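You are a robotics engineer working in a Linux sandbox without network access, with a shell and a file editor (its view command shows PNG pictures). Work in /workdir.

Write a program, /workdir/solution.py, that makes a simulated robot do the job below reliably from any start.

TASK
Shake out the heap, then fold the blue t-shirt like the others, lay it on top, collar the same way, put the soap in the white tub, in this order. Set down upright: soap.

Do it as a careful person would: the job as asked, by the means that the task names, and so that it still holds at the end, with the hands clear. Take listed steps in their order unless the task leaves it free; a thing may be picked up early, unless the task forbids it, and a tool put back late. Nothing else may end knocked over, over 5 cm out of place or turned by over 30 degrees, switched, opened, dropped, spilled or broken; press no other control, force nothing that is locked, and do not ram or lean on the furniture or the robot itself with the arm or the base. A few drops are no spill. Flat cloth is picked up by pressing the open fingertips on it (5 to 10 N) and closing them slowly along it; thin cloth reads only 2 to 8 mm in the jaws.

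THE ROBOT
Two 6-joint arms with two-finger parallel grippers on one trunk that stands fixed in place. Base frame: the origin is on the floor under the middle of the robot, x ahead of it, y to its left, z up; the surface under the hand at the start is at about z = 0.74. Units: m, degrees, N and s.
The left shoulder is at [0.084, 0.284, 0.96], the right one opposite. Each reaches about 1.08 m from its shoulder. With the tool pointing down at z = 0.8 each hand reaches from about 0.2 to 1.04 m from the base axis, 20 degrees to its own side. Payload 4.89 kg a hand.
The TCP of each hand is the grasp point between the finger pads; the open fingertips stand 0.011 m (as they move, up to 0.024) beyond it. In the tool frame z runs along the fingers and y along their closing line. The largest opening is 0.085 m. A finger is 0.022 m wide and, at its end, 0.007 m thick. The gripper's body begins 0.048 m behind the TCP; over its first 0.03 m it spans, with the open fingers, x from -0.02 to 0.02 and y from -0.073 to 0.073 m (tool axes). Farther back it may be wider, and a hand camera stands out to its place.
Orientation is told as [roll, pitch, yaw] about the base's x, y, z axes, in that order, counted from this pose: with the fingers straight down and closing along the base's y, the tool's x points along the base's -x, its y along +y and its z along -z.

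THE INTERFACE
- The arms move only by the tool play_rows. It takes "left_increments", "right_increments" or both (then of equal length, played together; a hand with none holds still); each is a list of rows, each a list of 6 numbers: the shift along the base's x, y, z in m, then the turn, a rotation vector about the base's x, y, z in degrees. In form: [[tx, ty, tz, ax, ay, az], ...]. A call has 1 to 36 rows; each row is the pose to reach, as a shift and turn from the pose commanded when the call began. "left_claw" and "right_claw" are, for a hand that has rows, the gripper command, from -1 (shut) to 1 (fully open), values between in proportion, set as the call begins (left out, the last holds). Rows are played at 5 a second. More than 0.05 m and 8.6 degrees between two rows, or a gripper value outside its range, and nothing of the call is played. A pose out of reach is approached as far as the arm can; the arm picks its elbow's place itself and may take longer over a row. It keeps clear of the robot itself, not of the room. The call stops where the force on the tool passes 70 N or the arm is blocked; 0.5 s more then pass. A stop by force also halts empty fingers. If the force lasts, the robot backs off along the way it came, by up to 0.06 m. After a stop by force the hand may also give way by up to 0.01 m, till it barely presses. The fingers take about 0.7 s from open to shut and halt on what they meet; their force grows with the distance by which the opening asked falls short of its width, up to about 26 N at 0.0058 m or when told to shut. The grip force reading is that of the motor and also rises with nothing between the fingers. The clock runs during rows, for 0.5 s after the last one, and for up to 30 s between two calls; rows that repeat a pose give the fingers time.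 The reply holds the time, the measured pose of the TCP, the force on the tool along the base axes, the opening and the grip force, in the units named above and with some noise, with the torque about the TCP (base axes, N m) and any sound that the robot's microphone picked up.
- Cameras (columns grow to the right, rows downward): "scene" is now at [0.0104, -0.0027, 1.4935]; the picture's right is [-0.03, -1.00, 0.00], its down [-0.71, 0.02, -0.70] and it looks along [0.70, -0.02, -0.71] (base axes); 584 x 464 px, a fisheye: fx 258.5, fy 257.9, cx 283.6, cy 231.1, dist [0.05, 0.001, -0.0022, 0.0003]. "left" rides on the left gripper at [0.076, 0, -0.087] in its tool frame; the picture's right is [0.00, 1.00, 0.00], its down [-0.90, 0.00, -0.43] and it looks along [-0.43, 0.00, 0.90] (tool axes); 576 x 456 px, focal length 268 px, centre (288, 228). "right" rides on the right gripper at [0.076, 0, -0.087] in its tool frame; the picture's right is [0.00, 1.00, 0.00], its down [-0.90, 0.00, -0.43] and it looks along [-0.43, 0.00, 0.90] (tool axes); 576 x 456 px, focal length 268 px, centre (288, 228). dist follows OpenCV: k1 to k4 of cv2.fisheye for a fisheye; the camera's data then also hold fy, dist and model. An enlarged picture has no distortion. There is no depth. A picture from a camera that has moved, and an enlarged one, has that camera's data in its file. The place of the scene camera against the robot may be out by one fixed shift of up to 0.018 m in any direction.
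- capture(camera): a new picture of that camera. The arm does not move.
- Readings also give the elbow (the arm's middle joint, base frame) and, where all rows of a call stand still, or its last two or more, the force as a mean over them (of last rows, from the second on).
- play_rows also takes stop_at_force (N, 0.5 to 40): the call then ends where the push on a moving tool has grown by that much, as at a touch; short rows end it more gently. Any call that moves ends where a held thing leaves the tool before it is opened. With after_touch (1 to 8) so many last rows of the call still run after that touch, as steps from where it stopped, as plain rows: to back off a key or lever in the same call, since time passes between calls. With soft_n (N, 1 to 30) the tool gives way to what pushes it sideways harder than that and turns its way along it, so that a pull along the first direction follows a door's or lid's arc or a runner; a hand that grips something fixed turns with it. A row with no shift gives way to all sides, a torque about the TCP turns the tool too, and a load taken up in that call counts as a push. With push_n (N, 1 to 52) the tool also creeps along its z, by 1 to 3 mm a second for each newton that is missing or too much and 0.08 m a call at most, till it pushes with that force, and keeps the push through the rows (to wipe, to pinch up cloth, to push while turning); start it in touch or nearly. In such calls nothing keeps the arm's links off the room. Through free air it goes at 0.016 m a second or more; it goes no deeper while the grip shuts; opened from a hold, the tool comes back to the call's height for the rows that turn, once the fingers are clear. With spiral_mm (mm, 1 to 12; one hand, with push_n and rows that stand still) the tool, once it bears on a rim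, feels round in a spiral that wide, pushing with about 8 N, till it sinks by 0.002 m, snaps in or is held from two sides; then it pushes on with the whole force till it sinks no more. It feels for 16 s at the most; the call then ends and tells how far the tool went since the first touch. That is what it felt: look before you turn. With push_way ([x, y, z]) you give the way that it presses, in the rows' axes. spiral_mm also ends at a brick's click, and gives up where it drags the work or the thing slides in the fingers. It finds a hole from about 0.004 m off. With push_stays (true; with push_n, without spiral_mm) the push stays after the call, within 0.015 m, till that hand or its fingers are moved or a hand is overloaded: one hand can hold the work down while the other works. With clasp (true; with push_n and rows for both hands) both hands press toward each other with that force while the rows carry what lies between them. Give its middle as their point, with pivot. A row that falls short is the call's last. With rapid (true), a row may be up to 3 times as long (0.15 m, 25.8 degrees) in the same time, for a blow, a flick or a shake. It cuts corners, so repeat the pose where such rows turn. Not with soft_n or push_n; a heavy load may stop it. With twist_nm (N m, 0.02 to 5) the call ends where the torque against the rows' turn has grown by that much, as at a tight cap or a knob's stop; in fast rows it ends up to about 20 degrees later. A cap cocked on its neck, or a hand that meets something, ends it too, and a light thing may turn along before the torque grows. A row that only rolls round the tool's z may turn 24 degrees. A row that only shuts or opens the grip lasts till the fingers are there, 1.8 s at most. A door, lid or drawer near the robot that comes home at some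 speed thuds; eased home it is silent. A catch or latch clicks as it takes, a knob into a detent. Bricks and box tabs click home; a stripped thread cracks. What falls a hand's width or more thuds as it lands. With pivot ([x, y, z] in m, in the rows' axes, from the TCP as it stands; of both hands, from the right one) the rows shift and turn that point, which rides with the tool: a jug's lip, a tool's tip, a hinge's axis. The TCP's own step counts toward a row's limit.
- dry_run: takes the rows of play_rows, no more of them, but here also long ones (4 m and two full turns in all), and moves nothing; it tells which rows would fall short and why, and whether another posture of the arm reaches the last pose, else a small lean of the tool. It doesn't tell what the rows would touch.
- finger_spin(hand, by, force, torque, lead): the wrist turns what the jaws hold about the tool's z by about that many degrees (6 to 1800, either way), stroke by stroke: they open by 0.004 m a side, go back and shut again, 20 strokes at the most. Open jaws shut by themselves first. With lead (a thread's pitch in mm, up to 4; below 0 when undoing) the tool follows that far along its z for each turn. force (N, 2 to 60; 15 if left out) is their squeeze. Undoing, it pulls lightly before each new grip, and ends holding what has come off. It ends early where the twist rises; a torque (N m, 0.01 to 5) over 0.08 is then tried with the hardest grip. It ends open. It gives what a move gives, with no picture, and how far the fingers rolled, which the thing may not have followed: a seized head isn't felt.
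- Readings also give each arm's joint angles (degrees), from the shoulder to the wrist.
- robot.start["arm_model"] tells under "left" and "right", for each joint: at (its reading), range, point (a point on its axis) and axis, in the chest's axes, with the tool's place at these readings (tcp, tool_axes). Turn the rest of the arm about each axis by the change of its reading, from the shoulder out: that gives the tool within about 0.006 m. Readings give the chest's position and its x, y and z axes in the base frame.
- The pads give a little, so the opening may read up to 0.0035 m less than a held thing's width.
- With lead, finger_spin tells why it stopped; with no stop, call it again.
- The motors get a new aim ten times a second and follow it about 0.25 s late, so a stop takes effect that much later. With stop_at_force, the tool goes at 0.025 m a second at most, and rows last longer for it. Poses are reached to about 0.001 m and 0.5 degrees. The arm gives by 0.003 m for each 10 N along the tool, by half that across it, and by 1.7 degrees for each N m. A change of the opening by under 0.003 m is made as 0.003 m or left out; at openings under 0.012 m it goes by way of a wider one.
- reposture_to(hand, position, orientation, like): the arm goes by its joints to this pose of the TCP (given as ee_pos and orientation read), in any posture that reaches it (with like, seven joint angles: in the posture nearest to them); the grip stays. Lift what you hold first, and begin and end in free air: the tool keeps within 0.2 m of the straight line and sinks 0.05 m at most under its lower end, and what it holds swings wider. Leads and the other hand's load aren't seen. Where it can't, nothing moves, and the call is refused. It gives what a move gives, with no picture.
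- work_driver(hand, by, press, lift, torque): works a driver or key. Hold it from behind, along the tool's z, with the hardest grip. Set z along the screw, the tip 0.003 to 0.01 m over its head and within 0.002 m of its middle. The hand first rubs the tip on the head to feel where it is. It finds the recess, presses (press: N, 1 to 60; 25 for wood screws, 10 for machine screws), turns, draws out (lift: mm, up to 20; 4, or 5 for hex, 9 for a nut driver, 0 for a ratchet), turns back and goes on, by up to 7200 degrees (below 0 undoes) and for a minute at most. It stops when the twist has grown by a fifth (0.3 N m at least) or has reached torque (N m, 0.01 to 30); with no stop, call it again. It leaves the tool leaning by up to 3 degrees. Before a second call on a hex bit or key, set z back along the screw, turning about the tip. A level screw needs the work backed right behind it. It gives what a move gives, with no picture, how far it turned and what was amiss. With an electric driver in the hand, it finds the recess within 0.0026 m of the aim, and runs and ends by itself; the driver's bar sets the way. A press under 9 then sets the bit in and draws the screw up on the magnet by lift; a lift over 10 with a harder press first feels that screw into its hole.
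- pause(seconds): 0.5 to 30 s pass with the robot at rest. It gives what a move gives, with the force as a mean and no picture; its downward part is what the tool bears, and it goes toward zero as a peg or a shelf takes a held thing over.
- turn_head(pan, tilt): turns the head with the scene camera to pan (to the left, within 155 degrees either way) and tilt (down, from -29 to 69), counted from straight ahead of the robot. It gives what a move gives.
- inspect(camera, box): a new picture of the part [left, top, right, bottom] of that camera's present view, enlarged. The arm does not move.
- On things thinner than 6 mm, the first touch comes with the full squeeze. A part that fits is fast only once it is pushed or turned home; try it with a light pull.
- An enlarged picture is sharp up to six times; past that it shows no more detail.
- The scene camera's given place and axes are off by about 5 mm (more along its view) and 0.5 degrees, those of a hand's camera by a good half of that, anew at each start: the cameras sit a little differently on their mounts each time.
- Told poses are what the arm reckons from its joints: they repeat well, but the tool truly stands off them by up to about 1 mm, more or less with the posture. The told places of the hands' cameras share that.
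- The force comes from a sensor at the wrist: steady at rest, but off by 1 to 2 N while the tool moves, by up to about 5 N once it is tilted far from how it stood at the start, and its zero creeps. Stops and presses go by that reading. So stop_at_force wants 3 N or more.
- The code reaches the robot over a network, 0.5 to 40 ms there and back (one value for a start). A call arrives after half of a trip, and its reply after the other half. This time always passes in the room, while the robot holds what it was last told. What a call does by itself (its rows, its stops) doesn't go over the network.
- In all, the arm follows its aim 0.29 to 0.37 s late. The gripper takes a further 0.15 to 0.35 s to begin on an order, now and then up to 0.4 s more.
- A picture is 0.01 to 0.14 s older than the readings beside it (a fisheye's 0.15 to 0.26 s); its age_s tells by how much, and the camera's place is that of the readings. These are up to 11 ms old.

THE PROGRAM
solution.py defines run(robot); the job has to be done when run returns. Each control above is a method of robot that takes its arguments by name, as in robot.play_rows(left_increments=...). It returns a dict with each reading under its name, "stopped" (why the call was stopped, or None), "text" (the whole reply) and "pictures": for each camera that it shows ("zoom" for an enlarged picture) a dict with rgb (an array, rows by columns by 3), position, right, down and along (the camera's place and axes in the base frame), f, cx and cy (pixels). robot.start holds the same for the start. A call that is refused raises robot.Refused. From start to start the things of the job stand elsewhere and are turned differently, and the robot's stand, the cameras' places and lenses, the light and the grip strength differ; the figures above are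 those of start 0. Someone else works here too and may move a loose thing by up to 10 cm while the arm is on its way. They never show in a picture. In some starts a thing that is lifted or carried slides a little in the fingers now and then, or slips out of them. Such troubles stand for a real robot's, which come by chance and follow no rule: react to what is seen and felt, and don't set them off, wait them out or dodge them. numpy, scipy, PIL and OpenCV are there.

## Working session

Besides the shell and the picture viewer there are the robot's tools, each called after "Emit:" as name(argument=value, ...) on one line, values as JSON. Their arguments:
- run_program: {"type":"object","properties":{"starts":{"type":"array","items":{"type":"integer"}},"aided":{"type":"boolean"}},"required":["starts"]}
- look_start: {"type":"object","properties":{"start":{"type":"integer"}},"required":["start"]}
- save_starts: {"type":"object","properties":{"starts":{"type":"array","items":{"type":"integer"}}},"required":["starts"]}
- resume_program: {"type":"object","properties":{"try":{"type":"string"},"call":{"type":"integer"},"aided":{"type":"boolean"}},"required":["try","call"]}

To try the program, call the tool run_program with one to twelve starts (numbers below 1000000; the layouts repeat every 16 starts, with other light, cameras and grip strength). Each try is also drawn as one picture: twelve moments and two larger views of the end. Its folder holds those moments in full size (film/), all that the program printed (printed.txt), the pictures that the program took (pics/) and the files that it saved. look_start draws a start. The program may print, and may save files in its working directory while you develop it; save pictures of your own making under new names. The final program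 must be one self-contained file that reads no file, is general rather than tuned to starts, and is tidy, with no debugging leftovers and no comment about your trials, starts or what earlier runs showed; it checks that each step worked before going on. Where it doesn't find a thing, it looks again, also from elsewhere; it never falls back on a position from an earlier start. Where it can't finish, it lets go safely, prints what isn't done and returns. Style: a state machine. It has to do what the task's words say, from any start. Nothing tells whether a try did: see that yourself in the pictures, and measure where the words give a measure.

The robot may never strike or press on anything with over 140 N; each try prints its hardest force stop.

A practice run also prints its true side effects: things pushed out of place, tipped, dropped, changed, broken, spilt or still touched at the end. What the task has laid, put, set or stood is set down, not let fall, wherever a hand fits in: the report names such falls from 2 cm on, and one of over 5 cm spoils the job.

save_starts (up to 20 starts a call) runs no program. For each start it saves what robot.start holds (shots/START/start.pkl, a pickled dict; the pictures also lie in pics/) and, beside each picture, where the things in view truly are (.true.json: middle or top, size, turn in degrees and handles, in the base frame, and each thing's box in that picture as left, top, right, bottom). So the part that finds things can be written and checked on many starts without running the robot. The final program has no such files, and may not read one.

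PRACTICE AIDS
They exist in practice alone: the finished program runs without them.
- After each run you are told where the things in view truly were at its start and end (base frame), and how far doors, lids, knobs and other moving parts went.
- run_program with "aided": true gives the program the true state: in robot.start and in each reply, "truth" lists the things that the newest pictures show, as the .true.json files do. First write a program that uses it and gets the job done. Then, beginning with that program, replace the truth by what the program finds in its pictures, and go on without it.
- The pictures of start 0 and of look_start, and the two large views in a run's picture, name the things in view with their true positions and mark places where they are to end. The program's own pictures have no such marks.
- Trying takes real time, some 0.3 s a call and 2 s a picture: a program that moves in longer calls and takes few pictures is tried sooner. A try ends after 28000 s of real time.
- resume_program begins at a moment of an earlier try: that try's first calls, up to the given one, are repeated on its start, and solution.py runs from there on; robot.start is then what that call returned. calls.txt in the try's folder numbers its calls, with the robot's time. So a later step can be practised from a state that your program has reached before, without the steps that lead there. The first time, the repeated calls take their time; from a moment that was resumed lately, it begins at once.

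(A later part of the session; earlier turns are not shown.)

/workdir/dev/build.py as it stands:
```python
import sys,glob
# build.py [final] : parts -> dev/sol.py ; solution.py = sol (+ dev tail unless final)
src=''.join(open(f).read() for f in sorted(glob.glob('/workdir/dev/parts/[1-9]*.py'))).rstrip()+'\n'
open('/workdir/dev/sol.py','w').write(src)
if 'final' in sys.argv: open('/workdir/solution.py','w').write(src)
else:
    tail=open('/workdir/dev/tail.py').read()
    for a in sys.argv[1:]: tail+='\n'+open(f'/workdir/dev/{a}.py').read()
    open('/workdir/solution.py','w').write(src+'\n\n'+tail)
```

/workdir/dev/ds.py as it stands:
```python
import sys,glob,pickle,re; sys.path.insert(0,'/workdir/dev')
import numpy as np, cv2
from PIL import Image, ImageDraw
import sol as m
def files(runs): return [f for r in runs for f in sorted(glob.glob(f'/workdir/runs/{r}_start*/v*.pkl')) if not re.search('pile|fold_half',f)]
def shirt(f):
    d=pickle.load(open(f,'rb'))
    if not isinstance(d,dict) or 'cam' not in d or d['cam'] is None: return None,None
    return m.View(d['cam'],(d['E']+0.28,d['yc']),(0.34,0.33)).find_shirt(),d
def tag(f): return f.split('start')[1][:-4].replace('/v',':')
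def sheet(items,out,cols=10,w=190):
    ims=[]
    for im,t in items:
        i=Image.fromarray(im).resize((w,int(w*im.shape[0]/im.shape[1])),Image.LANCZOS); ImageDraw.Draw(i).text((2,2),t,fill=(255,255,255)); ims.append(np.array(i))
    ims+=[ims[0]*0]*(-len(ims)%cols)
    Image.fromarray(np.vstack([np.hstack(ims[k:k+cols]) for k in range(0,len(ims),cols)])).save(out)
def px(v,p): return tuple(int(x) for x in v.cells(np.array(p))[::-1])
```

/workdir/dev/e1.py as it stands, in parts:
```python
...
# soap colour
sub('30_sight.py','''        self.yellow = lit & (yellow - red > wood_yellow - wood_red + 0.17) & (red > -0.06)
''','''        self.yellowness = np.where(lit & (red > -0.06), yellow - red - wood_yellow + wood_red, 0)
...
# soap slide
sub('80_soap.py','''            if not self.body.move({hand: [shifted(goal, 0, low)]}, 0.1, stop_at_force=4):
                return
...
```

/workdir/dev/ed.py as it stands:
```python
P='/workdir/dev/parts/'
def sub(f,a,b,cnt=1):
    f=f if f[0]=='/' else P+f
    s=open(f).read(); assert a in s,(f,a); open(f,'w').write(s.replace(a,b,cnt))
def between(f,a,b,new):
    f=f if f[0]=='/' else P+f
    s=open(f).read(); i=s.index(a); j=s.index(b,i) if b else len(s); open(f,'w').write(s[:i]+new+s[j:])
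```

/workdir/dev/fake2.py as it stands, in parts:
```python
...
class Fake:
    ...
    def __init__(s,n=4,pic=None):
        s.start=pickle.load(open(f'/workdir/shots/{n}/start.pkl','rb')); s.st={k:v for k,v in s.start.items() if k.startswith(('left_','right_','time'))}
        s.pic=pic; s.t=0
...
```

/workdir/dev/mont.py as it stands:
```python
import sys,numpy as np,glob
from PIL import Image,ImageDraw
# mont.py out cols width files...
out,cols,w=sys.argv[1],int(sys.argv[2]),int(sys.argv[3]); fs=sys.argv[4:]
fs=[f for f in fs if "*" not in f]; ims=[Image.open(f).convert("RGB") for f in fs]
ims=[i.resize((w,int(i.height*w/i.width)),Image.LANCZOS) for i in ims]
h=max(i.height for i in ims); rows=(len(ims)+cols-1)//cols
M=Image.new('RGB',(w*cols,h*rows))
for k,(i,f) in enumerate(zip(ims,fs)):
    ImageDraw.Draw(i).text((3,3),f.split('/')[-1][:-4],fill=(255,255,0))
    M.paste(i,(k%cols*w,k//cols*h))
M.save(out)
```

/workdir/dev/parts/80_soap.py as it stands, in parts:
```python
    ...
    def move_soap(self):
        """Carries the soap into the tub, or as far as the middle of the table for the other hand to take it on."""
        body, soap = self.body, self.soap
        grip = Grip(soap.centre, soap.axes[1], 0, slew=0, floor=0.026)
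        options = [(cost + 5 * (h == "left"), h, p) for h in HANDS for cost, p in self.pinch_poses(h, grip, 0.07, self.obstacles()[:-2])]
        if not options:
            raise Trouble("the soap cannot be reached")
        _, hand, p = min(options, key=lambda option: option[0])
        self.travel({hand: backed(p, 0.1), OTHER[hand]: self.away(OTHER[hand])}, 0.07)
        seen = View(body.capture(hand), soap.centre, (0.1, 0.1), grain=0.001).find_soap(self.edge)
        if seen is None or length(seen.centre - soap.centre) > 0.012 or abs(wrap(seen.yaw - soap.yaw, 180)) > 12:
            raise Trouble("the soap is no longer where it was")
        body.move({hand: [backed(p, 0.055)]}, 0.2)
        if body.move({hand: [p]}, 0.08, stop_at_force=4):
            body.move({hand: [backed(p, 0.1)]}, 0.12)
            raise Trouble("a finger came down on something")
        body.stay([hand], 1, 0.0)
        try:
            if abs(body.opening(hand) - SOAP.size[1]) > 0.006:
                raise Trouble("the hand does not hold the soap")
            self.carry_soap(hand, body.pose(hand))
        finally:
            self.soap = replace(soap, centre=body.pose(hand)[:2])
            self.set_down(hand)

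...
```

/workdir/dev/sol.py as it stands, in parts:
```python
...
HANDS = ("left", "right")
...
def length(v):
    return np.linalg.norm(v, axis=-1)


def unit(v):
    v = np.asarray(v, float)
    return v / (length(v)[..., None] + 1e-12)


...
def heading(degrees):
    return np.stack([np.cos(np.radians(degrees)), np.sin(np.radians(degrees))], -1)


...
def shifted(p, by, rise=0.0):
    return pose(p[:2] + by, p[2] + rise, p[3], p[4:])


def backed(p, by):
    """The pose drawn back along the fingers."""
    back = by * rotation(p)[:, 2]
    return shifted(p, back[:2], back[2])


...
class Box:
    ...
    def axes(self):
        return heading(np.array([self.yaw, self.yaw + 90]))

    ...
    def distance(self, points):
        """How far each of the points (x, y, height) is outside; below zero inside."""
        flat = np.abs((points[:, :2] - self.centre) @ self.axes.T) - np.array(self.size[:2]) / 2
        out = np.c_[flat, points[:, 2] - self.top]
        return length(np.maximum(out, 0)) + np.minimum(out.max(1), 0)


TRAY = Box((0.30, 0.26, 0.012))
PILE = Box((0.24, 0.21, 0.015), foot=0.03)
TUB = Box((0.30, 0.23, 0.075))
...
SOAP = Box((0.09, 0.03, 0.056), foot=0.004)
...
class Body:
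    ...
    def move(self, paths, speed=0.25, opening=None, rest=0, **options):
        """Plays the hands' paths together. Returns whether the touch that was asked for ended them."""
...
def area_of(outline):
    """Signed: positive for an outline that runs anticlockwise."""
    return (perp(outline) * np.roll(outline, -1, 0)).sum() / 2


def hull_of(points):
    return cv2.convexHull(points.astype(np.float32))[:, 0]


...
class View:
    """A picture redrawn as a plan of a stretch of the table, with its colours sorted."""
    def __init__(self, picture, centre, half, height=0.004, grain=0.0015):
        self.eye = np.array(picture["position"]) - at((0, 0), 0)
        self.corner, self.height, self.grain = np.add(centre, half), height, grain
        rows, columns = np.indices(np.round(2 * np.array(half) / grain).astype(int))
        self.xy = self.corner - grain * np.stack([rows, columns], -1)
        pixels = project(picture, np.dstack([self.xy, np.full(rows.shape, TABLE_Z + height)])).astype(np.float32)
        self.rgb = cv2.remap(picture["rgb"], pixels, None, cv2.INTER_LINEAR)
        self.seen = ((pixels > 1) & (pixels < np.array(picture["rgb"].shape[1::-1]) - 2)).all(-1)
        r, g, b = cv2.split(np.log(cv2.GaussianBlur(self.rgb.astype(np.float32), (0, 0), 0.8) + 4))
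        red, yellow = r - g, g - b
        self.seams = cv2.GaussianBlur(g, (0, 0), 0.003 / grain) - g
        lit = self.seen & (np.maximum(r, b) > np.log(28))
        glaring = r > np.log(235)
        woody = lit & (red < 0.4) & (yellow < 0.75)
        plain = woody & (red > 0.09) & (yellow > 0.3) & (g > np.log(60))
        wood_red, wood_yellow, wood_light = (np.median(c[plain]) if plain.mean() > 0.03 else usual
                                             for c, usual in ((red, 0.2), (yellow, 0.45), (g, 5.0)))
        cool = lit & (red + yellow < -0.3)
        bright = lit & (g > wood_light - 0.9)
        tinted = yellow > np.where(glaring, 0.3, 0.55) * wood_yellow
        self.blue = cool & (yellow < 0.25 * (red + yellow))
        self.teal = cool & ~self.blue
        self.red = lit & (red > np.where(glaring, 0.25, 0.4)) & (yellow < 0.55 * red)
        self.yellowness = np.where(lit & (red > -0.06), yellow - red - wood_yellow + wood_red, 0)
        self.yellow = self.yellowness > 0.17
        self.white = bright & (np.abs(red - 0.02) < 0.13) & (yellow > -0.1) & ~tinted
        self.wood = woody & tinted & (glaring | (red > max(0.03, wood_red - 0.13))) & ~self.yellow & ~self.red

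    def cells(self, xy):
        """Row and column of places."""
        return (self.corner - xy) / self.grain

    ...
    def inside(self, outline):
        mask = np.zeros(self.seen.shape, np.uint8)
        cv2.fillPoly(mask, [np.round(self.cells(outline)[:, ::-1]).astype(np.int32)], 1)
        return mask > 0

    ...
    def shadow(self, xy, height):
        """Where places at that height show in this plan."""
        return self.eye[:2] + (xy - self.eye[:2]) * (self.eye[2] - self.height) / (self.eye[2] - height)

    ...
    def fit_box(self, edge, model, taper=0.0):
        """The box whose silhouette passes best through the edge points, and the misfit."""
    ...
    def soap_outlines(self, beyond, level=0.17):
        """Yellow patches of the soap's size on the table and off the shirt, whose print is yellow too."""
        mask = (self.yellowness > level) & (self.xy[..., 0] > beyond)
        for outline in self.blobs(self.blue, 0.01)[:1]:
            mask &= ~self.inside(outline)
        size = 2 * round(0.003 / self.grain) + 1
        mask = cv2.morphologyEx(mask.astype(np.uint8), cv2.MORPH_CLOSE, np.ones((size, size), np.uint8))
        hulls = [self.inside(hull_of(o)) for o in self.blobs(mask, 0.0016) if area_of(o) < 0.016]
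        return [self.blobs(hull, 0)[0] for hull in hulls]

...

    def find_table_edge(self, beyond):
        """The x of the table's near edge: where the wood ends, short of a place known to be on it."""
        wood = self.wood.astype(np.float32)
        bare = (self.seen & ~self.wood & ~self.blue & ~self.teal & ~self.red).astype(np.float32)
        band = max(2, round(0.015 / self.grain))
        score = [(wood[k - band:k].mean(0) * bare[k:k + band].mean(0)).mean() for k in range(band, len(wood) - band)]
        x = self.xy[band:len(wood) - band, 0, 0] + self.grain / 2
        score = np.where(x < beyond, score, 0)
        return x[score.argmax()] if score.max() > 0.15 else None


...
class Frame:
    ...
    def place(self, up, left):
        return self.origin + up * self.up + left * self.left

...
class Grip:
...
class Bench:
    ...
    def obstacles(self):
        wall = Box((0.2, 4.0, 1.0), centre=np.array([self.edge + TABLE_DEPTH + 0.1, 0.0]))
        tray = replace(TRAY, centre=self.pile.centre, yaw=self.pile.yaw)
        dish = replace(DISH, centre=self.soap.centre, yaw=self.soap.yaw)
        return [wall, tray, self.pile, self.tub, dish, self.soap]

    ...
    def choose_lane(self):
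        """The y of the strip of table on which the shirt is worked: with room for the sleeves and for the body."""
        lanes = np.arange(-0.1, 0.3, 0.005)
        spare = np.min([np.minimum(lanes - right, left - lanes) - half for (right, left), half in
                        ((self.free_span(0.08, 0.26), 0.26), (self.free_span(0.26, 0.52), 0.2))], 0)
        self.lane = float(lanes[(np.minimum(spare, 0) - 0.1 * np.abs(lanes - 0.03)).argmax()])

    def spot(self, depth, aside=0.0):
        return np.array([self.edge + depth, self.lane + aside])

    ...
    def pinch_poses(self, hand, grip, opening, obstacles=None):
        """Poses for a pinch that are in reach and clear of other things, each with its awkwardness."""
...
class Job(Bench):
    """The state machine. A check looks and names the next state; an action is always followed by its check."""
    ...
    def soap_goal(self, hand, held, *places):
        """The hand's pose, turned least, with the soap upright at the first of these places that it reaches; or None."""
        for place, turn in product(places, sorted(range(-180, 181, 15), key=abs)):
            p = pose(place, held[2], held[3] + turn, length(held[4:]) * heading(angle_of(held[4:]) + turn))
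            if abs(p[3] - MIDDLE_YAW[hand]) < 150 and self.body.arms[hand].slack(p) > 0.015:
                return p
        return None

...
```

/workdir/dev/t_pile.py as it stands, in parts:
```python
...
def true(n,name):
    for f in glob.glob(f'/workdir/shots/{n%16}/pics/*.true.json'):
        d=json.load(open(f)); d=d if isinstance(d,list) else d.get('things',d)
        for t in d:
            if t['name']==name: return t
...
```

```bash
cd /workdir; python3 dev/mont.py dev/v/a.png 3 576 runs/041_start303/pics/058_left.png runs/041_start303/pics/071_left.png runs/041_start303/pics/073_left.png runs/041_start306/pics/043_left.png runs/041_start306/pics/058_left.png runs/041_start306/pics/065_left.png
cat > dev/t_s4.py <<'E'
import sys,json,glob,numpy as np,cv2
from PIL import Image
from sol import *
import ds
def load(p):
    d=json.load(open(p[:-4]+'.json')); d['rgb']=np.array(Image.open(p).convert('RGB')); return d
items=[]
for f,c in [('303/pics/058_left',(0.934,0.259)),('303/pics/071_left',(0.934,0.259)),('303/pics/073_left',(0.938,0.258)),('306/pics/043_left',(0.887,0.317)),('306/pics/056_left',(0.889,0.32)),('306/pics/058_left',(0.889,0.32)),('306/pics/065_left',(0.889,0.32))]:
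    p=load('/workdir/runs/041_start'+f+'.png'); v=View(p,np.array(c),(0.1,0.1),grain=0.001)
    im=v.rgb.copy()
    for level,col in zip((0.11,0.17,0.26),((255,0,0),(255,0,255),(0,0,255))):
        for o in v.soap_outlines(0.4,level):
            b,e=v.fit_box(o,SOAP); print(f,level,'area %.4f'%area_of(o),b.centre.round(3),round(b.yaw),'%.4f'%e, len(o))
            cv2.polylines(im,[np.round(v.cells(o)[:,::-1]).astype(np.int32)],True,col,1)
    items.append((im,f[:3]+f[9:12]))
ds.sheet(items,'v/b.png',4,400)
E
cd dev; python3 t_s4.py
```

```text
303/pics/058_left 0.11 area 0.0054 [0.933 0.259] -77 0.0008 313
303/pics/058_left 0.11 area 0.0028 [0.949 0.307] -89 0.0042 200
303/pics/058_left 0.17 area 0.0053 [0.933 0.259] -77 0.0007 310
303/pics/058_left 0.26 area 0.0051 [0.933 0.26 ] -77 0.0006 307
303/pics/071_left 0.11 area 0.0044 [0.938 0.258] -77 0.0006 275
303/pics/071_left 0.17 area 0.0042 [0.938 0.258] -77 0.0006 271
303/pics/071_left 0.26 area 0.0040 [0.938 0.258] -77 0.0013 264
303/pics/073_left 0.11 area 0.0109 [0.951 0.274] 78 0.0150 424
303/pics/073_left 0.17 area 0.0078 [0.942 0.27 ] -90 0.0085 382
303/pics/073_left 0.26 area 0.0065 [0.941 0.263] -88 0.0045 333
306/pics/043_left 0.11 area 0.0055 [0.885 0.313] -61 0.0011 288
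306/pics/043_left 0.11 area 0.0021 [0.904 0.365] -51 0.0063 176
306/pics/043_left 0.17 area 0.0053 [0.885 0.313] -61 0.0009 285
306/pics/043_left 0.26 area 0.0051 [0.885 0.314] -61 0.0010 280
306/pics/056_left 0.11 area 0.0043 [0.889 0.318] -63 0.0008 252
306/pics/056_left 0.17 area 0.0042 [0.889 0.318] -62 0.0006 248
306/pics/056_left 0.26 area 0.0039 [0.889 0.318] -62 0.0008 243
306/pics/058_left 0.11 area 0.0103 [0.896 0.335] -84 0.0139 410
306/pics/058_left 0.17 area 0.0080 [0.897 0.322] -81 0.0070 334
306/pics/058_left 0.26 area 0.0067 [0.893 0.32 ] -74 0.0049 313
306/pics/065_left 0.11 area 0.0102 [0.896 0.334] -83 0.0137 410
306/pics/065_left 0.17 area 0.0079 [0.897 0.322] -80 0.0068 332
306/pics/065_left 0.26 area 0.0067 [0.893 0.319] -74 0.0047 314
```

View /workdir/dev/v/a.png

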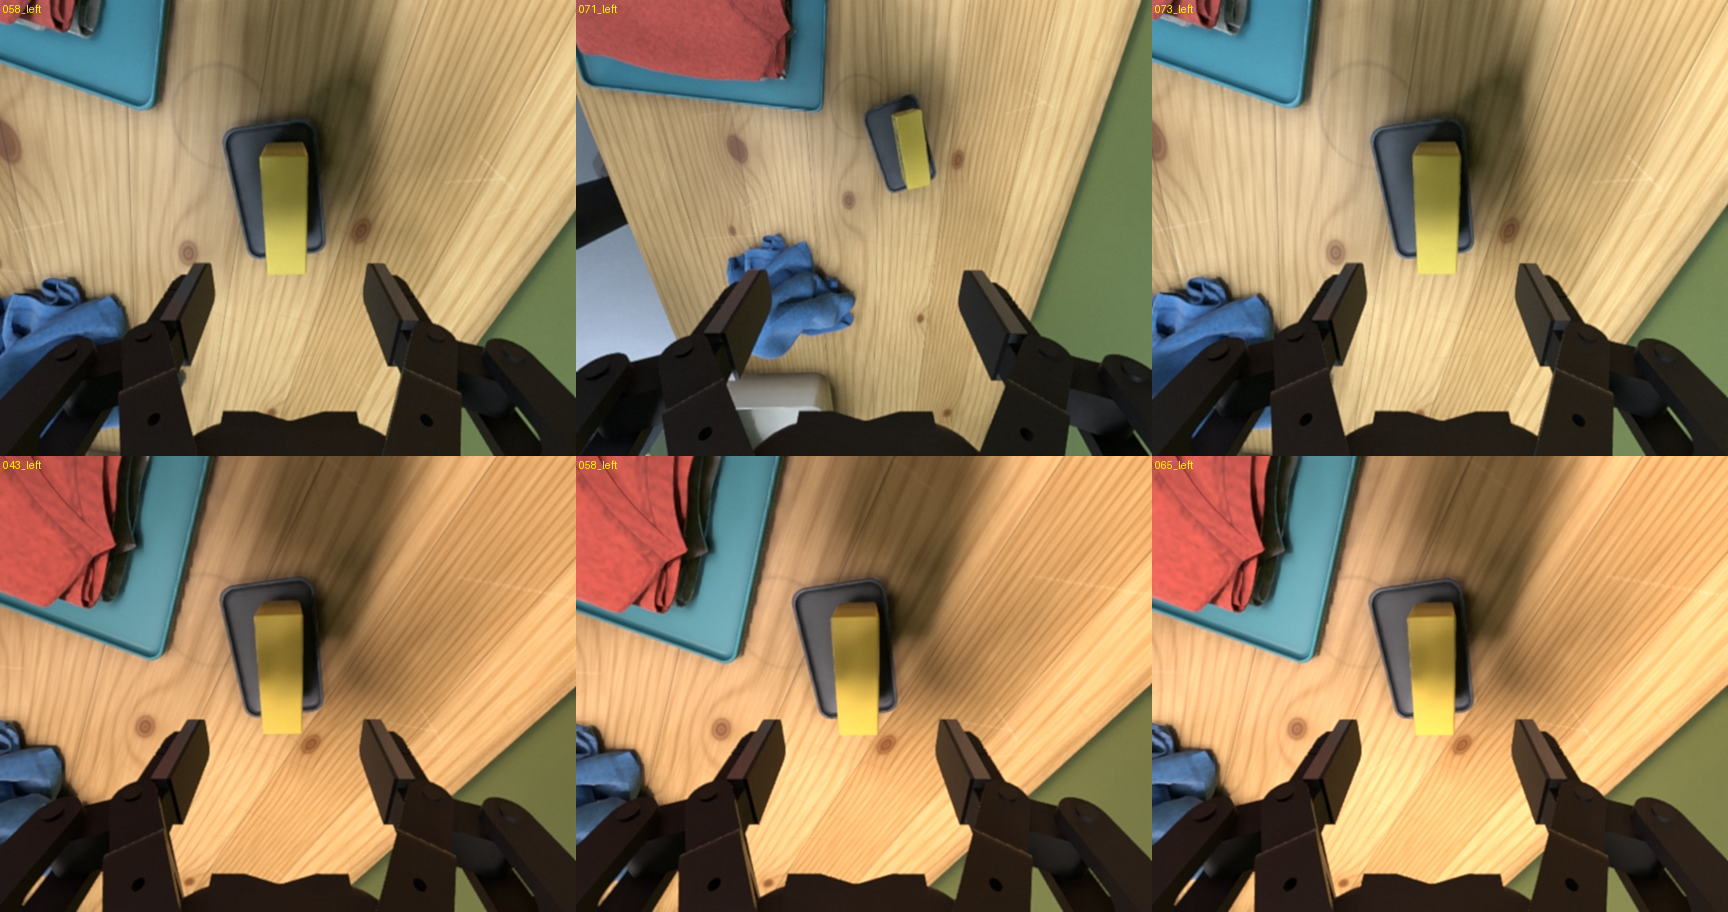

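View /workdir/dev/v/b.png

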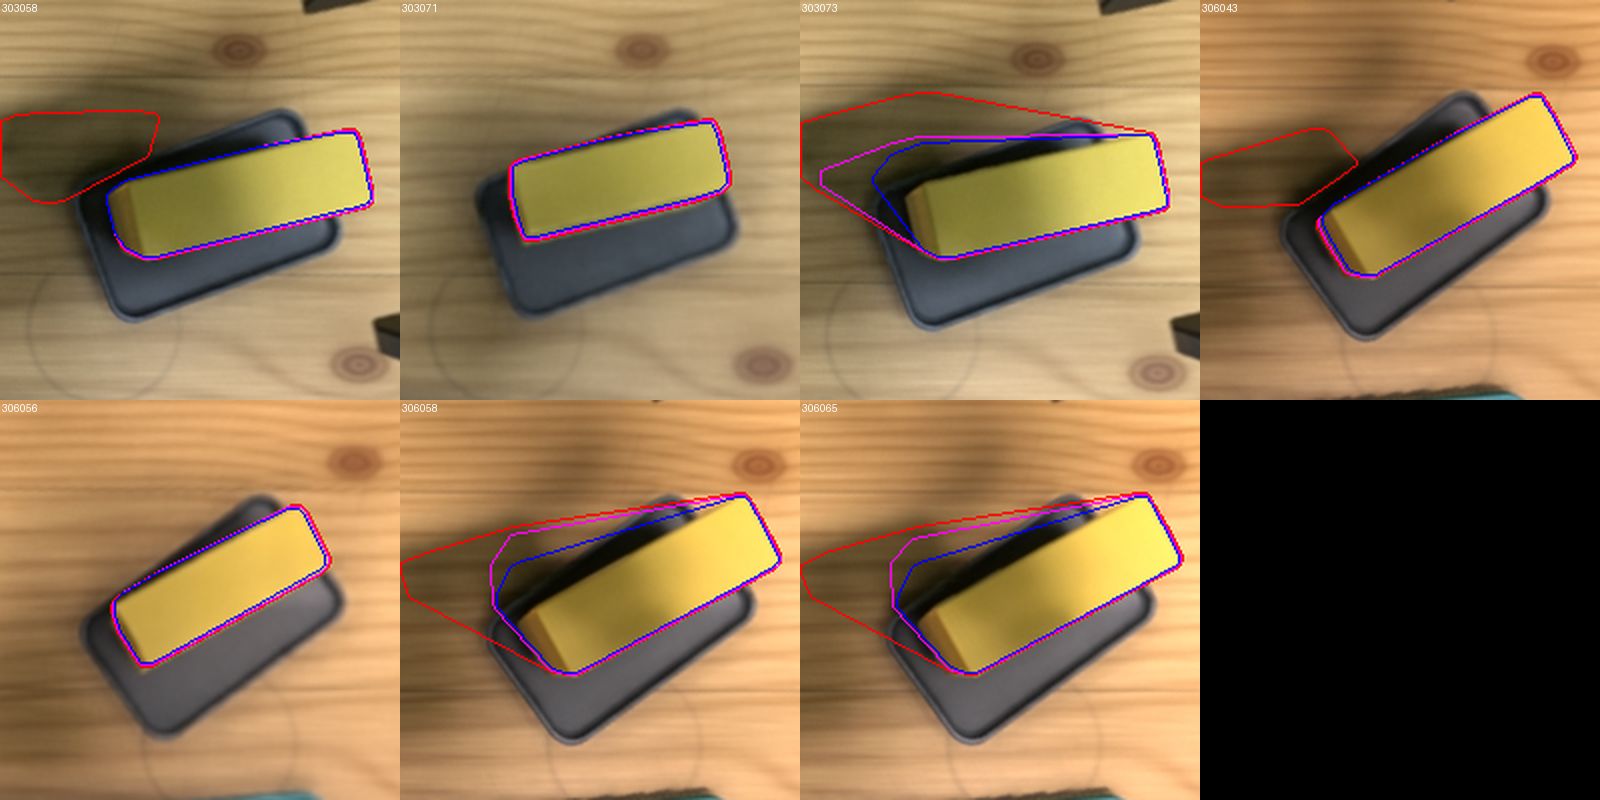

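```bash
cd /workdir/dev; cat > t_s5.py <<'E'
import sys,json,glob,numpy as np,cv2
from PIL import Image
from sol import *
import ds
def load(p):
    d=json.load(open(p[:-4]+'.json')); d['rgb']=np.array(Image.open(p).convert('RGB')); return d
items=[]
for f,c,pts in [('303/pics/073_left',(0.938,0.258),[(85,30),(80,45),(75,55),(100,58),(100,75),(90,150)]),('306/pics/058_left',(0.889,0.32),[(85,45),(80,60),(95,55),(120,72),(105,95),(70,160)])]:
    p=load('/workdir/runs/041_start'+f+'.png'); v=View(p,np.array(c),(0.1,0.1),grain=0.001)
    for r,cc in pts: print(f,(r,cc),v.rgb[r,cc],v.yellowness[r,cc].round(2))
    items.append((v.rgb,'')); items.append((np.dstack([np.clip(v.yellowness*400,0,255).astype(np.uint8)]*3),''))
ds.sheet(items,'v/b.png',4,400)
E
python3 t_s5.py
```

```text
303/pics/073_left (85, 30) [72 65 38] 0.17
303/pics/073_left (80, 45) [62 56 30] 0.24
303/pics/073_left (75, 55) [59 53 26] 0.32
303/pics/073_left (100, 58) [105  86  38] 0.34
303/pics/073_left (100, 75) [126 119  50] 0.55
303/pics/073_left (90, 150) [229 215 107] 0.38
306/pics/058_left (85, 45) [78 61 32] 0.17
306/pics/058_left (80, 60) [64 50 24] 0.25
306/pics/058_left (95, 55) [40 31 13] 0.36
306/pics/058_left (120, 72) [125  88  37] 0.31
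306/pics/058_left (105, 95) [143 118  45] 0.54
306/pics/058_left (70, 160) [255 222  96] 0.5
```

View /workdir/dev/v/b.png

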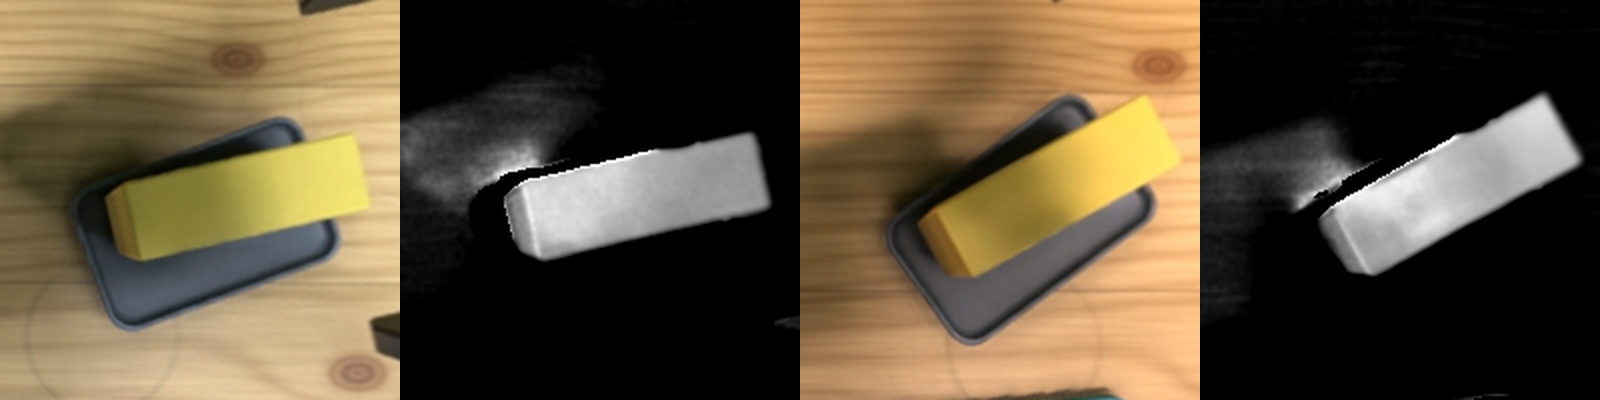

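```bash
cd /workdir/dev; cat ed.py; python3 - <<'E'
from ed import *
sub('30_sight.py','''        self.yellowness = np.where(lit & (red > -0.06), yellow - red - wood_yellow + wood_red, 0)
        self.yellow = self.yellowness > 0.17
''','''        yellowness = np.where(lit & (red > -0.06), yellow - red - wood_yellow + wood_red, 0)
        self.yellow = yellowness > 0.17
        self.glow = yellowness * np.minimum(1, np.exp(g - wood_light + 0.5))      # wood looks yellow in deep shade
''')
sub('30_sight.py','mask = (self.yellowness > level)','mask = (self.glow > level)')
sub('30_sight.py','''    def find_table_edge(self''','''    def shows_soap(self, soap):
        """Whether the soap still fills the silhouette that it has at that place."""
        corners = np.concatenate([self.shadow(soap.corners(), height) for height in (soap.foot, soap.top)])
        return self.yellow[self.inside(hull_of(corners))].mean() > 0.8

    def find_table_edge(self''')
E
cat > t_s6.py <<'E'
import sys,json,glob,re,numpy as np,cv2
from PIL import Image
from sol import *
import ds
from multiprocessing import Pool
def load(p):
    d=json.load(open(p[:-4]+'.json')); d['rgb']=np.array(Image.open(p).convert('RGB')); return d
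def work(d):
    out=[]; last=None
    fs=sorted(glob.glob(d+'/pics/*_left.png')+glob.glob(d+'/pics/*_right.png'))[-22:]
    for f in fs:
        j=json.load(open(f[:-4]+'.json'))
        z=j['position'][2]-0.74
        if not (0.2<z<0.26 or 0.37<z<0.41) or '000_' in f: continue
        p=load(f); al=np.array(p['along']); pos=np.array(p['position']); c=(pos+al*z/-al[2])[:2]
        c=(c+pos[:2])/2+([0.05,0] if z>0.3 else 0)
        v=View(p,c,(0.17,0.17),grain=0.001)
        outlines=[o for level in (0.11, 0.17, 0.26) for o in v.soap_outlines(0.3, level)[:2]]
        fits=sorted(((v.fit_box(o,SOAP)) for o in outlines),key=lambda f:f[1])
        if not fits: out.append((f[14:],z,None)); continue
        b,e=fits[0]; cov=None
        if z<0.3 and last is not None:
            corners = np.concatenate([v.shadow(last.corners(), h) for h in (last.foot, last.top)])
            cov=(round(float(v.yellow[v.inside(hull_of(corners))].mean()),2), (1000*(b.centre-last.centre)@last.axes.T).round().tolist())
        if z>0.3: last=b
        out.append((f[14:],round(z,2),round(e*1000,1),cov))
    return out
if __name__=='__main__':
    with Pool(8) as P:
        R=P.map(work,sorted(sum((glob.glob(f'/workdir/runs/{r}_start*') for r in ('031','035','036','041')),[])))
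    R=sum(R,[])
    e=np.array([r[2] for r in R if r[2] is not None]); print(len(R),len(e),np.percentile(e,[50,90,97,100]))
    for r in R:
        if r[2] is None or r[2]>1.6 or r[3] and r[3][0]<0.93: print(r)
    print(sorted(r[3][0] for r in R if r[2] and r[3]))
E
python3 build.py; python3 t_s6.py; nproc
```

```text
P='/workdir/dev/parts/'
def sub(f,a,b,cnt=1):
    f=f if f[0]=='/' else P+f
    s=open(f).read(); assert a in s,(f,a); open(f,'w').write(s.replace(a,b,cnt))
def between(f,a,b,new):
    f=f if f[0]=='/' else P+f
    s=open(f).read(); i=s.index(a); j=s.index(b,i) if b else len(s); open(f,'w').write(s[:i]+new+s[j:])
162 162 [0.8   1.6   2.317 3.   ]
('031_start48/pics/197_left.png', 0.23, np.float64(0.8), (0.86, [-0.0, 3.0]))
('031_start57/pics/163_left.png', 0.23, np.float64(0.6), (0.79, [-0.0, 6.0]))
('035_start60/pics/202_left.png', 0.23, np.float64(0.8), (0.86, [2.0, -3.0]))
('035_start60/pics/217_right.png', 0.23, np.float64(0.7), (0.88, [1.0, 1.0]))
('035_start60/pics/227_right.png', 0.23, np.float64(0.4), (0.88, [1.0, 3.0]))
('036_start210/pics/177_right.png', 0.23, np.float64(0.9), (0.73, [-5.0, -6.0]))
('036_start211/pics/314_right.png', 0.23, np.float64(1.0), (0.88, [-5.0, -1.0]))
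('036_start211/pics/328_right.png', 0.39, np.float64(2.2), None)
('036_start212/pics/225_left.png', 0.23, np.float64(0.7), (0.87, [5.0, 3.0]))
('036_start212/pics/240_right.png', 0.23, np.float64(0.7), (0.88, [-0.0, -2.0]))
('036_start212/pics/259_right.png', 0.23, np.float64(0.7), (0.88, [0.0, -3.0]))
('036_start213/pics/190_right.png', 0.23, np.float64(0.5), (0.86, [-4.0, -3.0]))
('036_start213/pics/204_right.png', 0.39, np.float64(2.4), None)
('036_start216/pics/193_right.png', 0.39, np.float64(1.7), None)
('036_start220/pics/197_left.png', 0.23, np.float64(0.6), (0.87, [-7.0, -2.0]))
('036_start220/pics/212_right.png', 0.23, np.float64(0.4), (0.85, [-9.0, -2.0]))
('036_start221/pics/195_right.png', 0.23, np.float64(1.2), (0.87, [1.0, 2.0]))
('036_start221/pics/209_right.png', 0.39, np.float64(1.8), None)
('036_start222/pics/181_left.png', 0.39, np.float64(2.4), None)
('036_start222/pics/183_left.png', 0.23, np.float64(1.0), (0.75, [5.0, 6.0]))
('036_start222/pics/199_right.png', 0.23, np.float64(1.0), (0.84, [-0.0, 4.0]))
('036_start222/pics/205_right.png', 0.23, np.float64(1.0), (0.84, [-0.0, 4.0]))
('036_start222/pics/212_right.png', 0.23, np.float64(1.0), (0.86, [-0.0, 4.0]))
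('036_start222/pics/218_right.png', 0.23, np.float64(0.9), (0.86, [0.0, 4.0]))
('036_start222/pics/225_right.png', 0.23, np.float64(1.0), (0.84, [1.0, 5.0]))
('036_start222/pics/231_right.png', 0.23, np.float64(0.9), (0.85, [0.0, 4.0]))
('036_start223/pics/205_right.png', 0.39, np.float64(1.8), None)
('041_start300/pics/014_left.png', 0.39, np.float64(1.7), None)
('041_start300/pics/017_left.png', 0.23, np.float64(0.8), (0.89, [-3.0, -2.0]))
('041_start300/pics/035_left.png', 0.23, np.float64(0.9), (0.92, [-2.0, -1.0]))
('041_start300/pics/053_left.png', 0.23, np.float64(0.9), (0.89, [-1.0, -2.0]))
('041_start300/pics/071_left.png', 0.23, np.float64(0.8), (0.91, [-2.0, -1.0]))
('041_start300/pics/089_left.png', 0.23, np.float64(0.8), (0.89, [-1.0, -2.0]))
('041_start301/pics/028_left.png', 0.23, np.float64(0.8), (0.92, [-2.0, 1.0]))
('041_start301/pics/073_left.png', 0.23, np.float64(0.7), (0.92, [-2.0, 1.0]))
('041_start302/pics/011_left.png', 0.39, np.float64(2.4), None)
('041_start302/pics/013_left.png', 0.23, np.float64(0.7), (0.88, [-3.0, 3.0]))
('041_start302/pics/026_left.png', 0.39, np.float64(2.3), None)
('041_start302/pics/028_left.png', 0.23, np.float64(0.7), (0.86, [-4.0, 3.0]))
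('041_start302/pics/041_left.png', 0.39, np.float64(2.2), None)
('041_start302/pics/043_left.png', 0.23, np.float64(0.8), (0.86, [-4.0, 3.0]))
('041_start302/pics/056_left.png', 0.39, np.float64(2.1), None)
('041_start302/pics/058_left.png', 0.23, np.float64(0.8), (0.87, [-3.0, 3.0]))
('041_start302/pics/071_left.png', 0.39, np.float64(2.1), None)
('041_start302/pics/073_left.png', 0.23, np.float64(0.8), (0.87, [-3.0, 3.0]))
('041_start304/pics/013_left.png', 0.23, np.float64(0.6), (0.92, [-1.0, -2.0]))
('041_start305/pics/039_right.png', 0.39, np.float64(2.4), None)
('041_start306/pics/013_left.png', 0.23, np.float64(1.1), (0.9, [2.0, -3.0]))
('041_start306/pics/028_left.png', 0.23, np.float64(1.0), (0.91, [2.0, -3.0]))
('041_start306/pics/043_left.png', 0.23, np.float64(1.0), (0.89, [2.0, -3.0]))
('041_start306/pics/058_left.png', 0.23, np.float64(0.9), (0.89, [2.0, -3.0]))
('041_start306/pics/065_left.png', 0.23, np.float64(0.9), (0.89, [3.0, -3.0]))
('041_start307/pics/013_left.png', 0.23, np.float64(0.7), (0.84, [-1.0, 5.0]))
('041_start307/pics/028_left.png', 0.23, np.float64(0.6), (0.83, [-2.0, 5.0]))
('041_start307/pics/043_left.png', 0.23, np.float64(0.6), (0.82, [-2.0, 5.0]))
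('041_start307/pics/058_left.png', 0.23, np.float64(0.6), (0.83, [-2.0, 5.0]))
('041_start307/pics/073_left.png', 0.23, np.float64(0.6), (0.82, [-2.0, 5.0]))
('041_start308/pics/013_left.png', 0.23, np.float64(0.8), (0.85, [1.0, -3.0]))
('041_start308/pics/028_left.png', 0.23, np.float64(0.9), (0.84, [1.0, -3.0]))
('041_start308/pics/043_left.png', 0.23, np.float64(0.8), (0.84, [0.0, -3.0]))
('041_start308/pics/058_left.png', 0.23, np.float64(0.8), (0.83, [1.0, -4.0]))
('041_start308/pics/073_left.png', 0.23, np.float64(0.8), (0.83, [0.0, -4.0]))
('041_start309/pics/013_left.png', 0.23, np.float64(0.7), (0.87, [3.0, 3.0]))
('041_start309/pics/028_left.png', 0.23, np.float64(0.7), (0.85, [3.0, 4.0]))
('041_start309/pics/043_left.png', 0.23, np.float64(0.6), (0.86, [2.0, 3.0]))
('041_start309/pics/058_left.png', 0.23, np.float64(0.6), (0.83, [3.0, 4.0]))
('041_start309/pics/073_left.png', 0.23, np.float64(0.5), (0.84, [3.0, 4.0]))
('041_start310/pics/030_right.png', 0.39, np.float64(3.0), None)
[0.73, 0.75, 0.79, 0.82, 0.82, 0.83, 0.83, 0.83, 0.83, 0.83, 0.84, 0.84, 0.84, 0.84, 0.84, 0.84, 0.84, 0.85, 0.85, 0.85, 0.85, 0.86, 0.86, 0.86, 0.86, 0.86, 0.86, 0.86, 0.86, 0.87, 0.87, 0.87, 0.87, 0.87, 0.87, 0.88, 0.88, 0.88, 0.88, 0.88, 0.88, 0.89, 0.89, 0.89, 0.89, 0.89, 0.89, 0.9, 0.91, 0.91, 0.92, 0.92, 0.92, 0.92, 0.93, 0.93, 0.93, 0.94, 0.94, 0.94, 0.94, 0.94, 0.94, 0.94, 0.94, 0.95, 0.95, 0.95, 0.95, 0.95, 0.96, 0.97, 0.97]
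2
```

```bash
cd /workdir/dev; python3 - <<'E'
from ed import *
between('30_sight.py','    def shows_soap(self','    def find_table_edge(self','')
sub('80_soap.py','''        body.move({hand: [backed(p, 0.055)]}, 0.2)
''','''        p = shifted(p, seen.centre - soap.centre)
        body.move({hand: [backed(p, 0.055)]}, 0.2)
''')
E
python3 build.py; ls /workdir/shots | tr '\n' ' '; ls /workdir/shots/0 /workdir/shots/0/pics; python3 -c "
import json; d=json.load(open('/workdir/shots/0/pics/000_scene.true.json')); print(json.dumps(d)[:2500])"; ls t_*.py
```

```text
0 1 10 100 101 102 103 104 105 106 107 108 109 11 110 111 112 113 114 115 116 117 118 119 12 120 121 122 123 124 125 126 127 128 129 13 130 131 132 133 134 135 136 137 138 139 14 15 16 17 18 19 2 20 21 22 23 24 25 26 27 28 29 3 30 31 32 33 34 35 4 5 6 7 8 9 /workdir/shots/0:
pics
start.pkl

/workdir/shots/0/pics:
000_left.json
000_left.png
000_left.true.json
000_right.json
000_right.png
000_right.true.json
000_scene.json
000_scene.png
000_scene.true.json
{"time_s": 0.0, "things": [{"name": "blue t-shirt", "centre": [0.615, 0.13, 0.775], "corners": [[0.506, 0.198, 0.744], [0.587, 0.03, 0.746], [0.713, 0.064, 0.75], [0.653, 0.215, 0.75]], "top_z": 0.868, "own_corners": [[0.534, 0.135, 0.742], [0.61, 0.153, 0.741], [0.632, 0.032, 0.741], [0.554, 0.203, 0.743]], "lies_open": 0.17, "neck": [0.706, 0.077, 0.741], "box": [214, 225, 270, 282]}, {"name": "soap", "centre": [0.763, 0.48, 0.772], "size": [0.09, 0.03, 0.056], "yaw": 121.0, "tilt": 0, "foot_top_z": [0.744, 0.8], "box": [151, 215, 174, 236]}, {"name": "wash tub", "top": [0.56, -0.245, 0.744], "size": [0.27, 0.2], "yaw": -102.0}, {"name": "folded red t-shirt", "centre": [0.514, 0.503, 0.775], "size": [0.215, 0.244, 0.021], "yaw": -87.0, "tilt": 0, "foot_top_z":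 [0.765, 0.785], "box": [107, 247, 171, 304]}, {"name": "white tub", "centre": [0.56, -0.245, 0.777], "size": [0.3, 0.23, 0.075], "yaw": -102.0, "tilt": 0, "foot_top_z": [0.74, 0.815], "box": [299, 226, 391, 299]}, {"name": "small dish", "centre": [0.763, 0.48, 0.745], "size": [0.12, 0.075, 0.01], "yaw": 126.0, "tilt": 0, "foot_top_z": [0.74, 0.75], "box": [150, 219, 180, 242]}, {"name": "folded white t-shirt", "centre": [0.524, 0.507, 0.754], "size": [0.215, 0.244, 0.021], "yaw": -88.0, "tilt": 0, "foot_top_z": [0.742, 0.766], "box": [108, 252, 172, 307]}, {"name": "t-shirt tray", "centre": [0.518, 0.504, 0.746], "size": [0.26, 0.3, 0.012], "yaw": -88.0, "tilt": 0, "foot_top_z": [0.74, 0.752], "box": [98, 244, 183, 319]}]}
t_a.py
t_col.py
t_collar.py
t_exp.py
t_flat.py
t_free.py
t_gap.py
t_head.py
t_hem.py
t_lay.py
t_layout.py
t_pack.py
t_pile.py
t_plan.py
t_pol.py
t_press.py
t_s2.py
t_s3.py
t_s4.py
t_s5.py
t_s6.py
t_side.py
t_soap.py
t_span.py
t_st.py
t_tub.py
```

```bash
cd /workdir/dev; cat t_soap.py | head -50; cat t_layout.py | head -30
```

```text
import sys; sys.path.insert(0,'/workdir/dev')
from t_tub import *
ims=[]
for f in sorted(glob.glob('/workdir/runs/030_start*/pics/*right.png')):
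    n=int(re.search(r'start(\d+)',f).group(1)); t=TR[n%16]['white tub']; c=np.array(t['centre'][:2]); p=load(f)
    if n not in(32,33,38,39,41,43,35) or not(1.1<p['position'][2]<1.16 and np.linalg.norm(p['position'][:2]-c)<0.2): continue
    v=m.View(p,c,(0.17,0.17),grain=0.001)
    k=np.zeros_like(v.rgb); k[v.wood]=(200,120,0); k[v.white]=255; k[v.yellow]=(255,255,0)
    print(f[14:],[(b.centre.round(3),round(b.yaw),round(e,4)) for b,e in (v.fit_box(o,m.SOAP) for o in v.soap_outlines(0.3))])
    ims.append(np.vstack([v.rgb,k]))
Image.fromarray(np.hstack(ims)).resize((1900,int(1900*2/len(ims)))).save('/workdir/dev/v/m.png')
import sys; sys.path.insert(0,'/workdir/dev')
from sol import *
from core import load
import json,pickle,time
from PIL import Image
print([k for k in pickle.load(open('/workdir/shots/0/start.pkl','rb'))])
def err(b,t,off=0):
    if b is not None and t is not None and 'red' in t['name']: return '%3.0f,%3.0f,%4.0f %3.0fx%3.0f'%(*(1000*(b.centre-t['centre'][:2])),wrap(b.yaw-t['yaw']-off),1000*b.size[0],1000*b.size[1])
    if t is None: return 'x' if b is None else 'FALSE?'
    if b is None: return 'NONE'
    return '%3.0f,%3.0f,%3.0f'%(*(1000*(b.centre-t['centre'][:2])),wrap(b.yaw-t['yaw']-off,180))
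for n in range(36):
    out=[]
    for c in('scene','left','right'):
        cam=load(f'/workdir/shots/{n}/pics/000_{c}.png'); T=json.load(open(f'/workdir/shots/{n}/pics/000_{c}.true.json')); T={t['name']:t for t in (T if isinstance(T,list) else T['things'])}
        t0=time.time(); v=View(cam,(0.72,0.0),(0.45,0.8),grain=0.003) if c=='scene' else View(cam,(0.66,cam['position'][1]),(0.42,0.45),grain=0.0015)
        out+=[c[0].upper()]
        if c!='right': out+=['pile',err(v.find_pile(),T.get('folded red t-shirt'),90),'soap',err(v.find_soap(0.55,0.008 if c=='scene' else 0.003),T.get('soap'))]
        if c!='left': out+=['tub',err(v.find_tub(),T.get('white tub'))]
        if c!='scene': e=v.find_table_edge(0.6); out+=['E %.3f'%e if e else 'E -']
    print(n,*out,'%.2f'%(time.time()-t0))
```

```bash
cd /workdir/dev; cat > t_s7.py <<'E'
import sys,json,pickle,glob,re
from sol import *
class R:
    start=pickle.load(open('/workdir/shots/0/start.pkl','rb'))
rng=np.random.default_rng(0)
bad=0;n_=0;stats={}
for n in range(16):
    T={}
    for k in (n,n+16):
      for c in ('scene','left','right'):
        for t in json.load(open(f'/workdir/shots/{k}/pics/000_{c}.true.json'))['things']: T.setdefault(t['name'],t)
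    R.start=pickle.load(open(f'/workdir/shots/{n}/start.pkl','rb'))
    j=Job(R); c=lambda k:np.array(T[k]['centre'][:2])
    j.pile=replace(PILE,centre=c('folded red t-shirt'),yaw=T['folded red t-shirt']['yaw']+90); j.edge=j.pile.centre[0]-0.18
    res=[]
    for it in range(14):
        d=(rng.uniform(0.03,0.1)*heading(rng.uniform(0,360)) if it else np.zeros(2)); d2=(rng.uniform(0.03,0.1)*heading(rng.uniform(0,360)) if it%3==1 else np.zeros(2))
        j.soap=replace(SOAP,centre=c('soap')+d,yaw=T['soap']['yaw']+(rng.uniform(-30,30) if it else 0)); j.tub=replace(TUB,centre=c('white tub')+d2,yaw=T['white tub']['yaw'])
        tray=replace(TRAY,centre=j.pile.centre,yaw=j.pile.yaw)
        if tray.distance(np.c_[j.soap.corners(),np.zeros(4)]).min()<0.005: continue
        j.choose_lane(); way=''
        for step in range(3):
            soap=j.soap; grip = Grip(soap.centre, soap.axes[1], 0, slew=0, floor=0.026)
            options = [(cost + 5 * (h == "left"), h, p) for h in HANDS for cost, p in j.pinch_poses(h, grip, 0.07, j.obstacles()[:-2])]
            if not options: way+='!reach'; break
            _,hand,held=min(options,key=lambda o:o[0]); way+=hand[0]+('%.0f'%length(held[4:]) if length(held[4:])>1 else '')
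            gate = j.soap_goal(hand, held, *(j.spot(depth) for depth in np.arange(held[0] - j.edge, 0, -0.03)))
            relay = j.soap_goal(hand, held, *(j.spot(depth) for depth in (0.25, 0.2, 0.15)))
            if gate is None or relay is None: way+='!gate'; break
            goal = j.soap_goal(hand, held, *(j.tub.centre + shift * unit(gate[:2] - j.tub.centre) for shift in (0, 0.03)))
            # room on the low way
            pts=np.array([[*(held[:2]+t*(gate[:2]-held[:2])+k),0.02] for t in np.linspace(0,1,12) for k in soap.corners()-soap.centre])
            r=min(b.distance(pts).min() for b in (j.pile,j.tub))
            if r<0.01: way+='!room%.3f'%r
            if goal is not None: break
            j.soap=replace(soap,centre=relay[:2],yaw=soap.yaw+relay[3]-held[3])
        else: way+='!loop'
        res.append(way)
    print(n,c('soap'),c('white tub'),'E%.2f'%j.edge,res)
E
python3 t_s7.py
```

```text
0 [0.763 0.48 ] [ 0.56  -0.245] E0.33 ['l', 'l', 'l', 'l', 'l', 'l', 'l', 'l', 'l']
1 [0.771 0.432] [ 0.531 -0.328] E0.36 ['l', 'lr', 'l', 'l', 'l', 'l', 'l', 'l', 'l', 'lr', 'l', 'l', 'l']
2 [0.881 0.311] [ 0.641 -0.374] E0.45 ['lr', 'lr', 'lr', 'lr', 'lr', 'lr', 'lr', 'lr', 'lr', 'lr', 'lr']
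3 [0.932 0.432] [ 0.748 -0.309] E0.50 ['lr', 'lr', 'l18r', 'l18', 'lr', 'lr', 'l', 'l9r', 'l18r', 'lr', 'lr']
4 [0.943 0.281] [ 0.706 -0.36 ] E0.50 ['lr', 'lr', 'lr', 'lr', 'lr', 'lr', 'l18r', 'l9r', 'l7r', 'l9r', 'lr', 'lr', 'lr', 'l7r']
5 [0.887 0.316] [ 0.636 -0.45 ] E0.45 ['lr', 'lr', 'lr', 'l9r', 'lr', 'lr', 'lr', 'lr', 'lr', 'l7r', 'lr', 'lr', 'lr']
6 [0.812 0.352] [ 0.571 -0.243] E0.40 ['l', 'l', 'l', 'l', 'l', 'l', 'l', 'l', 'l', 'l', 'l', 'l', 'l', 'l']
7 [0.783 0.413] [ 0.576 -0.235] E0.34 ['l', 'l', 'l', 'l', 'l', 'l', 'l', 'l', 'l', 'l', 'l', 'l', 'l', 'l']
8 [0.788 0.378] [ 0.539 -0.346] E0.35 ['l', 'l', 'l', 'l', 'l', 'l', 'l', 'lr', 'l', 'l', 'l', 'l', 'l', 'lr']
9 [0.881 0.373] [ 0.604 -0.302] E0.45 ['l', 'l', 'l', 'l', 'l', 'l', 'l9', 'l', 'l', 'l', 'l', 'l', 'l', 'l']
10 [0.817 0.35 ] [ 0.58  -0.301] E0.39 ['l', 'l', 'l', 'l', 'l', 'l', 'l', 'lr', 'l', 'l', 'l', 'l']
11 [0.781 0.559] [ 0.541 -0.208] E0.36 ['l', 'l', 'l', 'l', 'l', 'l', 'l', 'l', 'l', 'l']
12 [0.901 0.401] [ 0.731 -0.302] E0.49 ['lr', 'l', 'lr', 'lr', 'lr', 'lr', 'l9r', 'lr', 'lr', 'lr', 'lr', 'lr', 'lr']
13 [0.879 0.326] [ 0.658 -0.354] E0.43 ['lr', 'lr', 'lr', 'lr', 'lr', 'lr', 'lr', 'lr', 'lr', 'lr', 'lr', 'lr']
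14 [0.932 0.333] [ 0.68  -0.343] E0.49 ['lr', 'l9', 'lr', 'lr', 'l9r', 'lr', 'l9r', 'l', 'l18', 'l27', 'lr', 'lr', 'lr']
15 [0.926 0.257] [ 0.689 -0.361] E0.50 ['lr', 'l18', 'lr', 'l9r', 'l7', 'lr', 'lr', 'l', '!reach', 'l18r', 'lr', 'lr', '!reach', 'lr']
```

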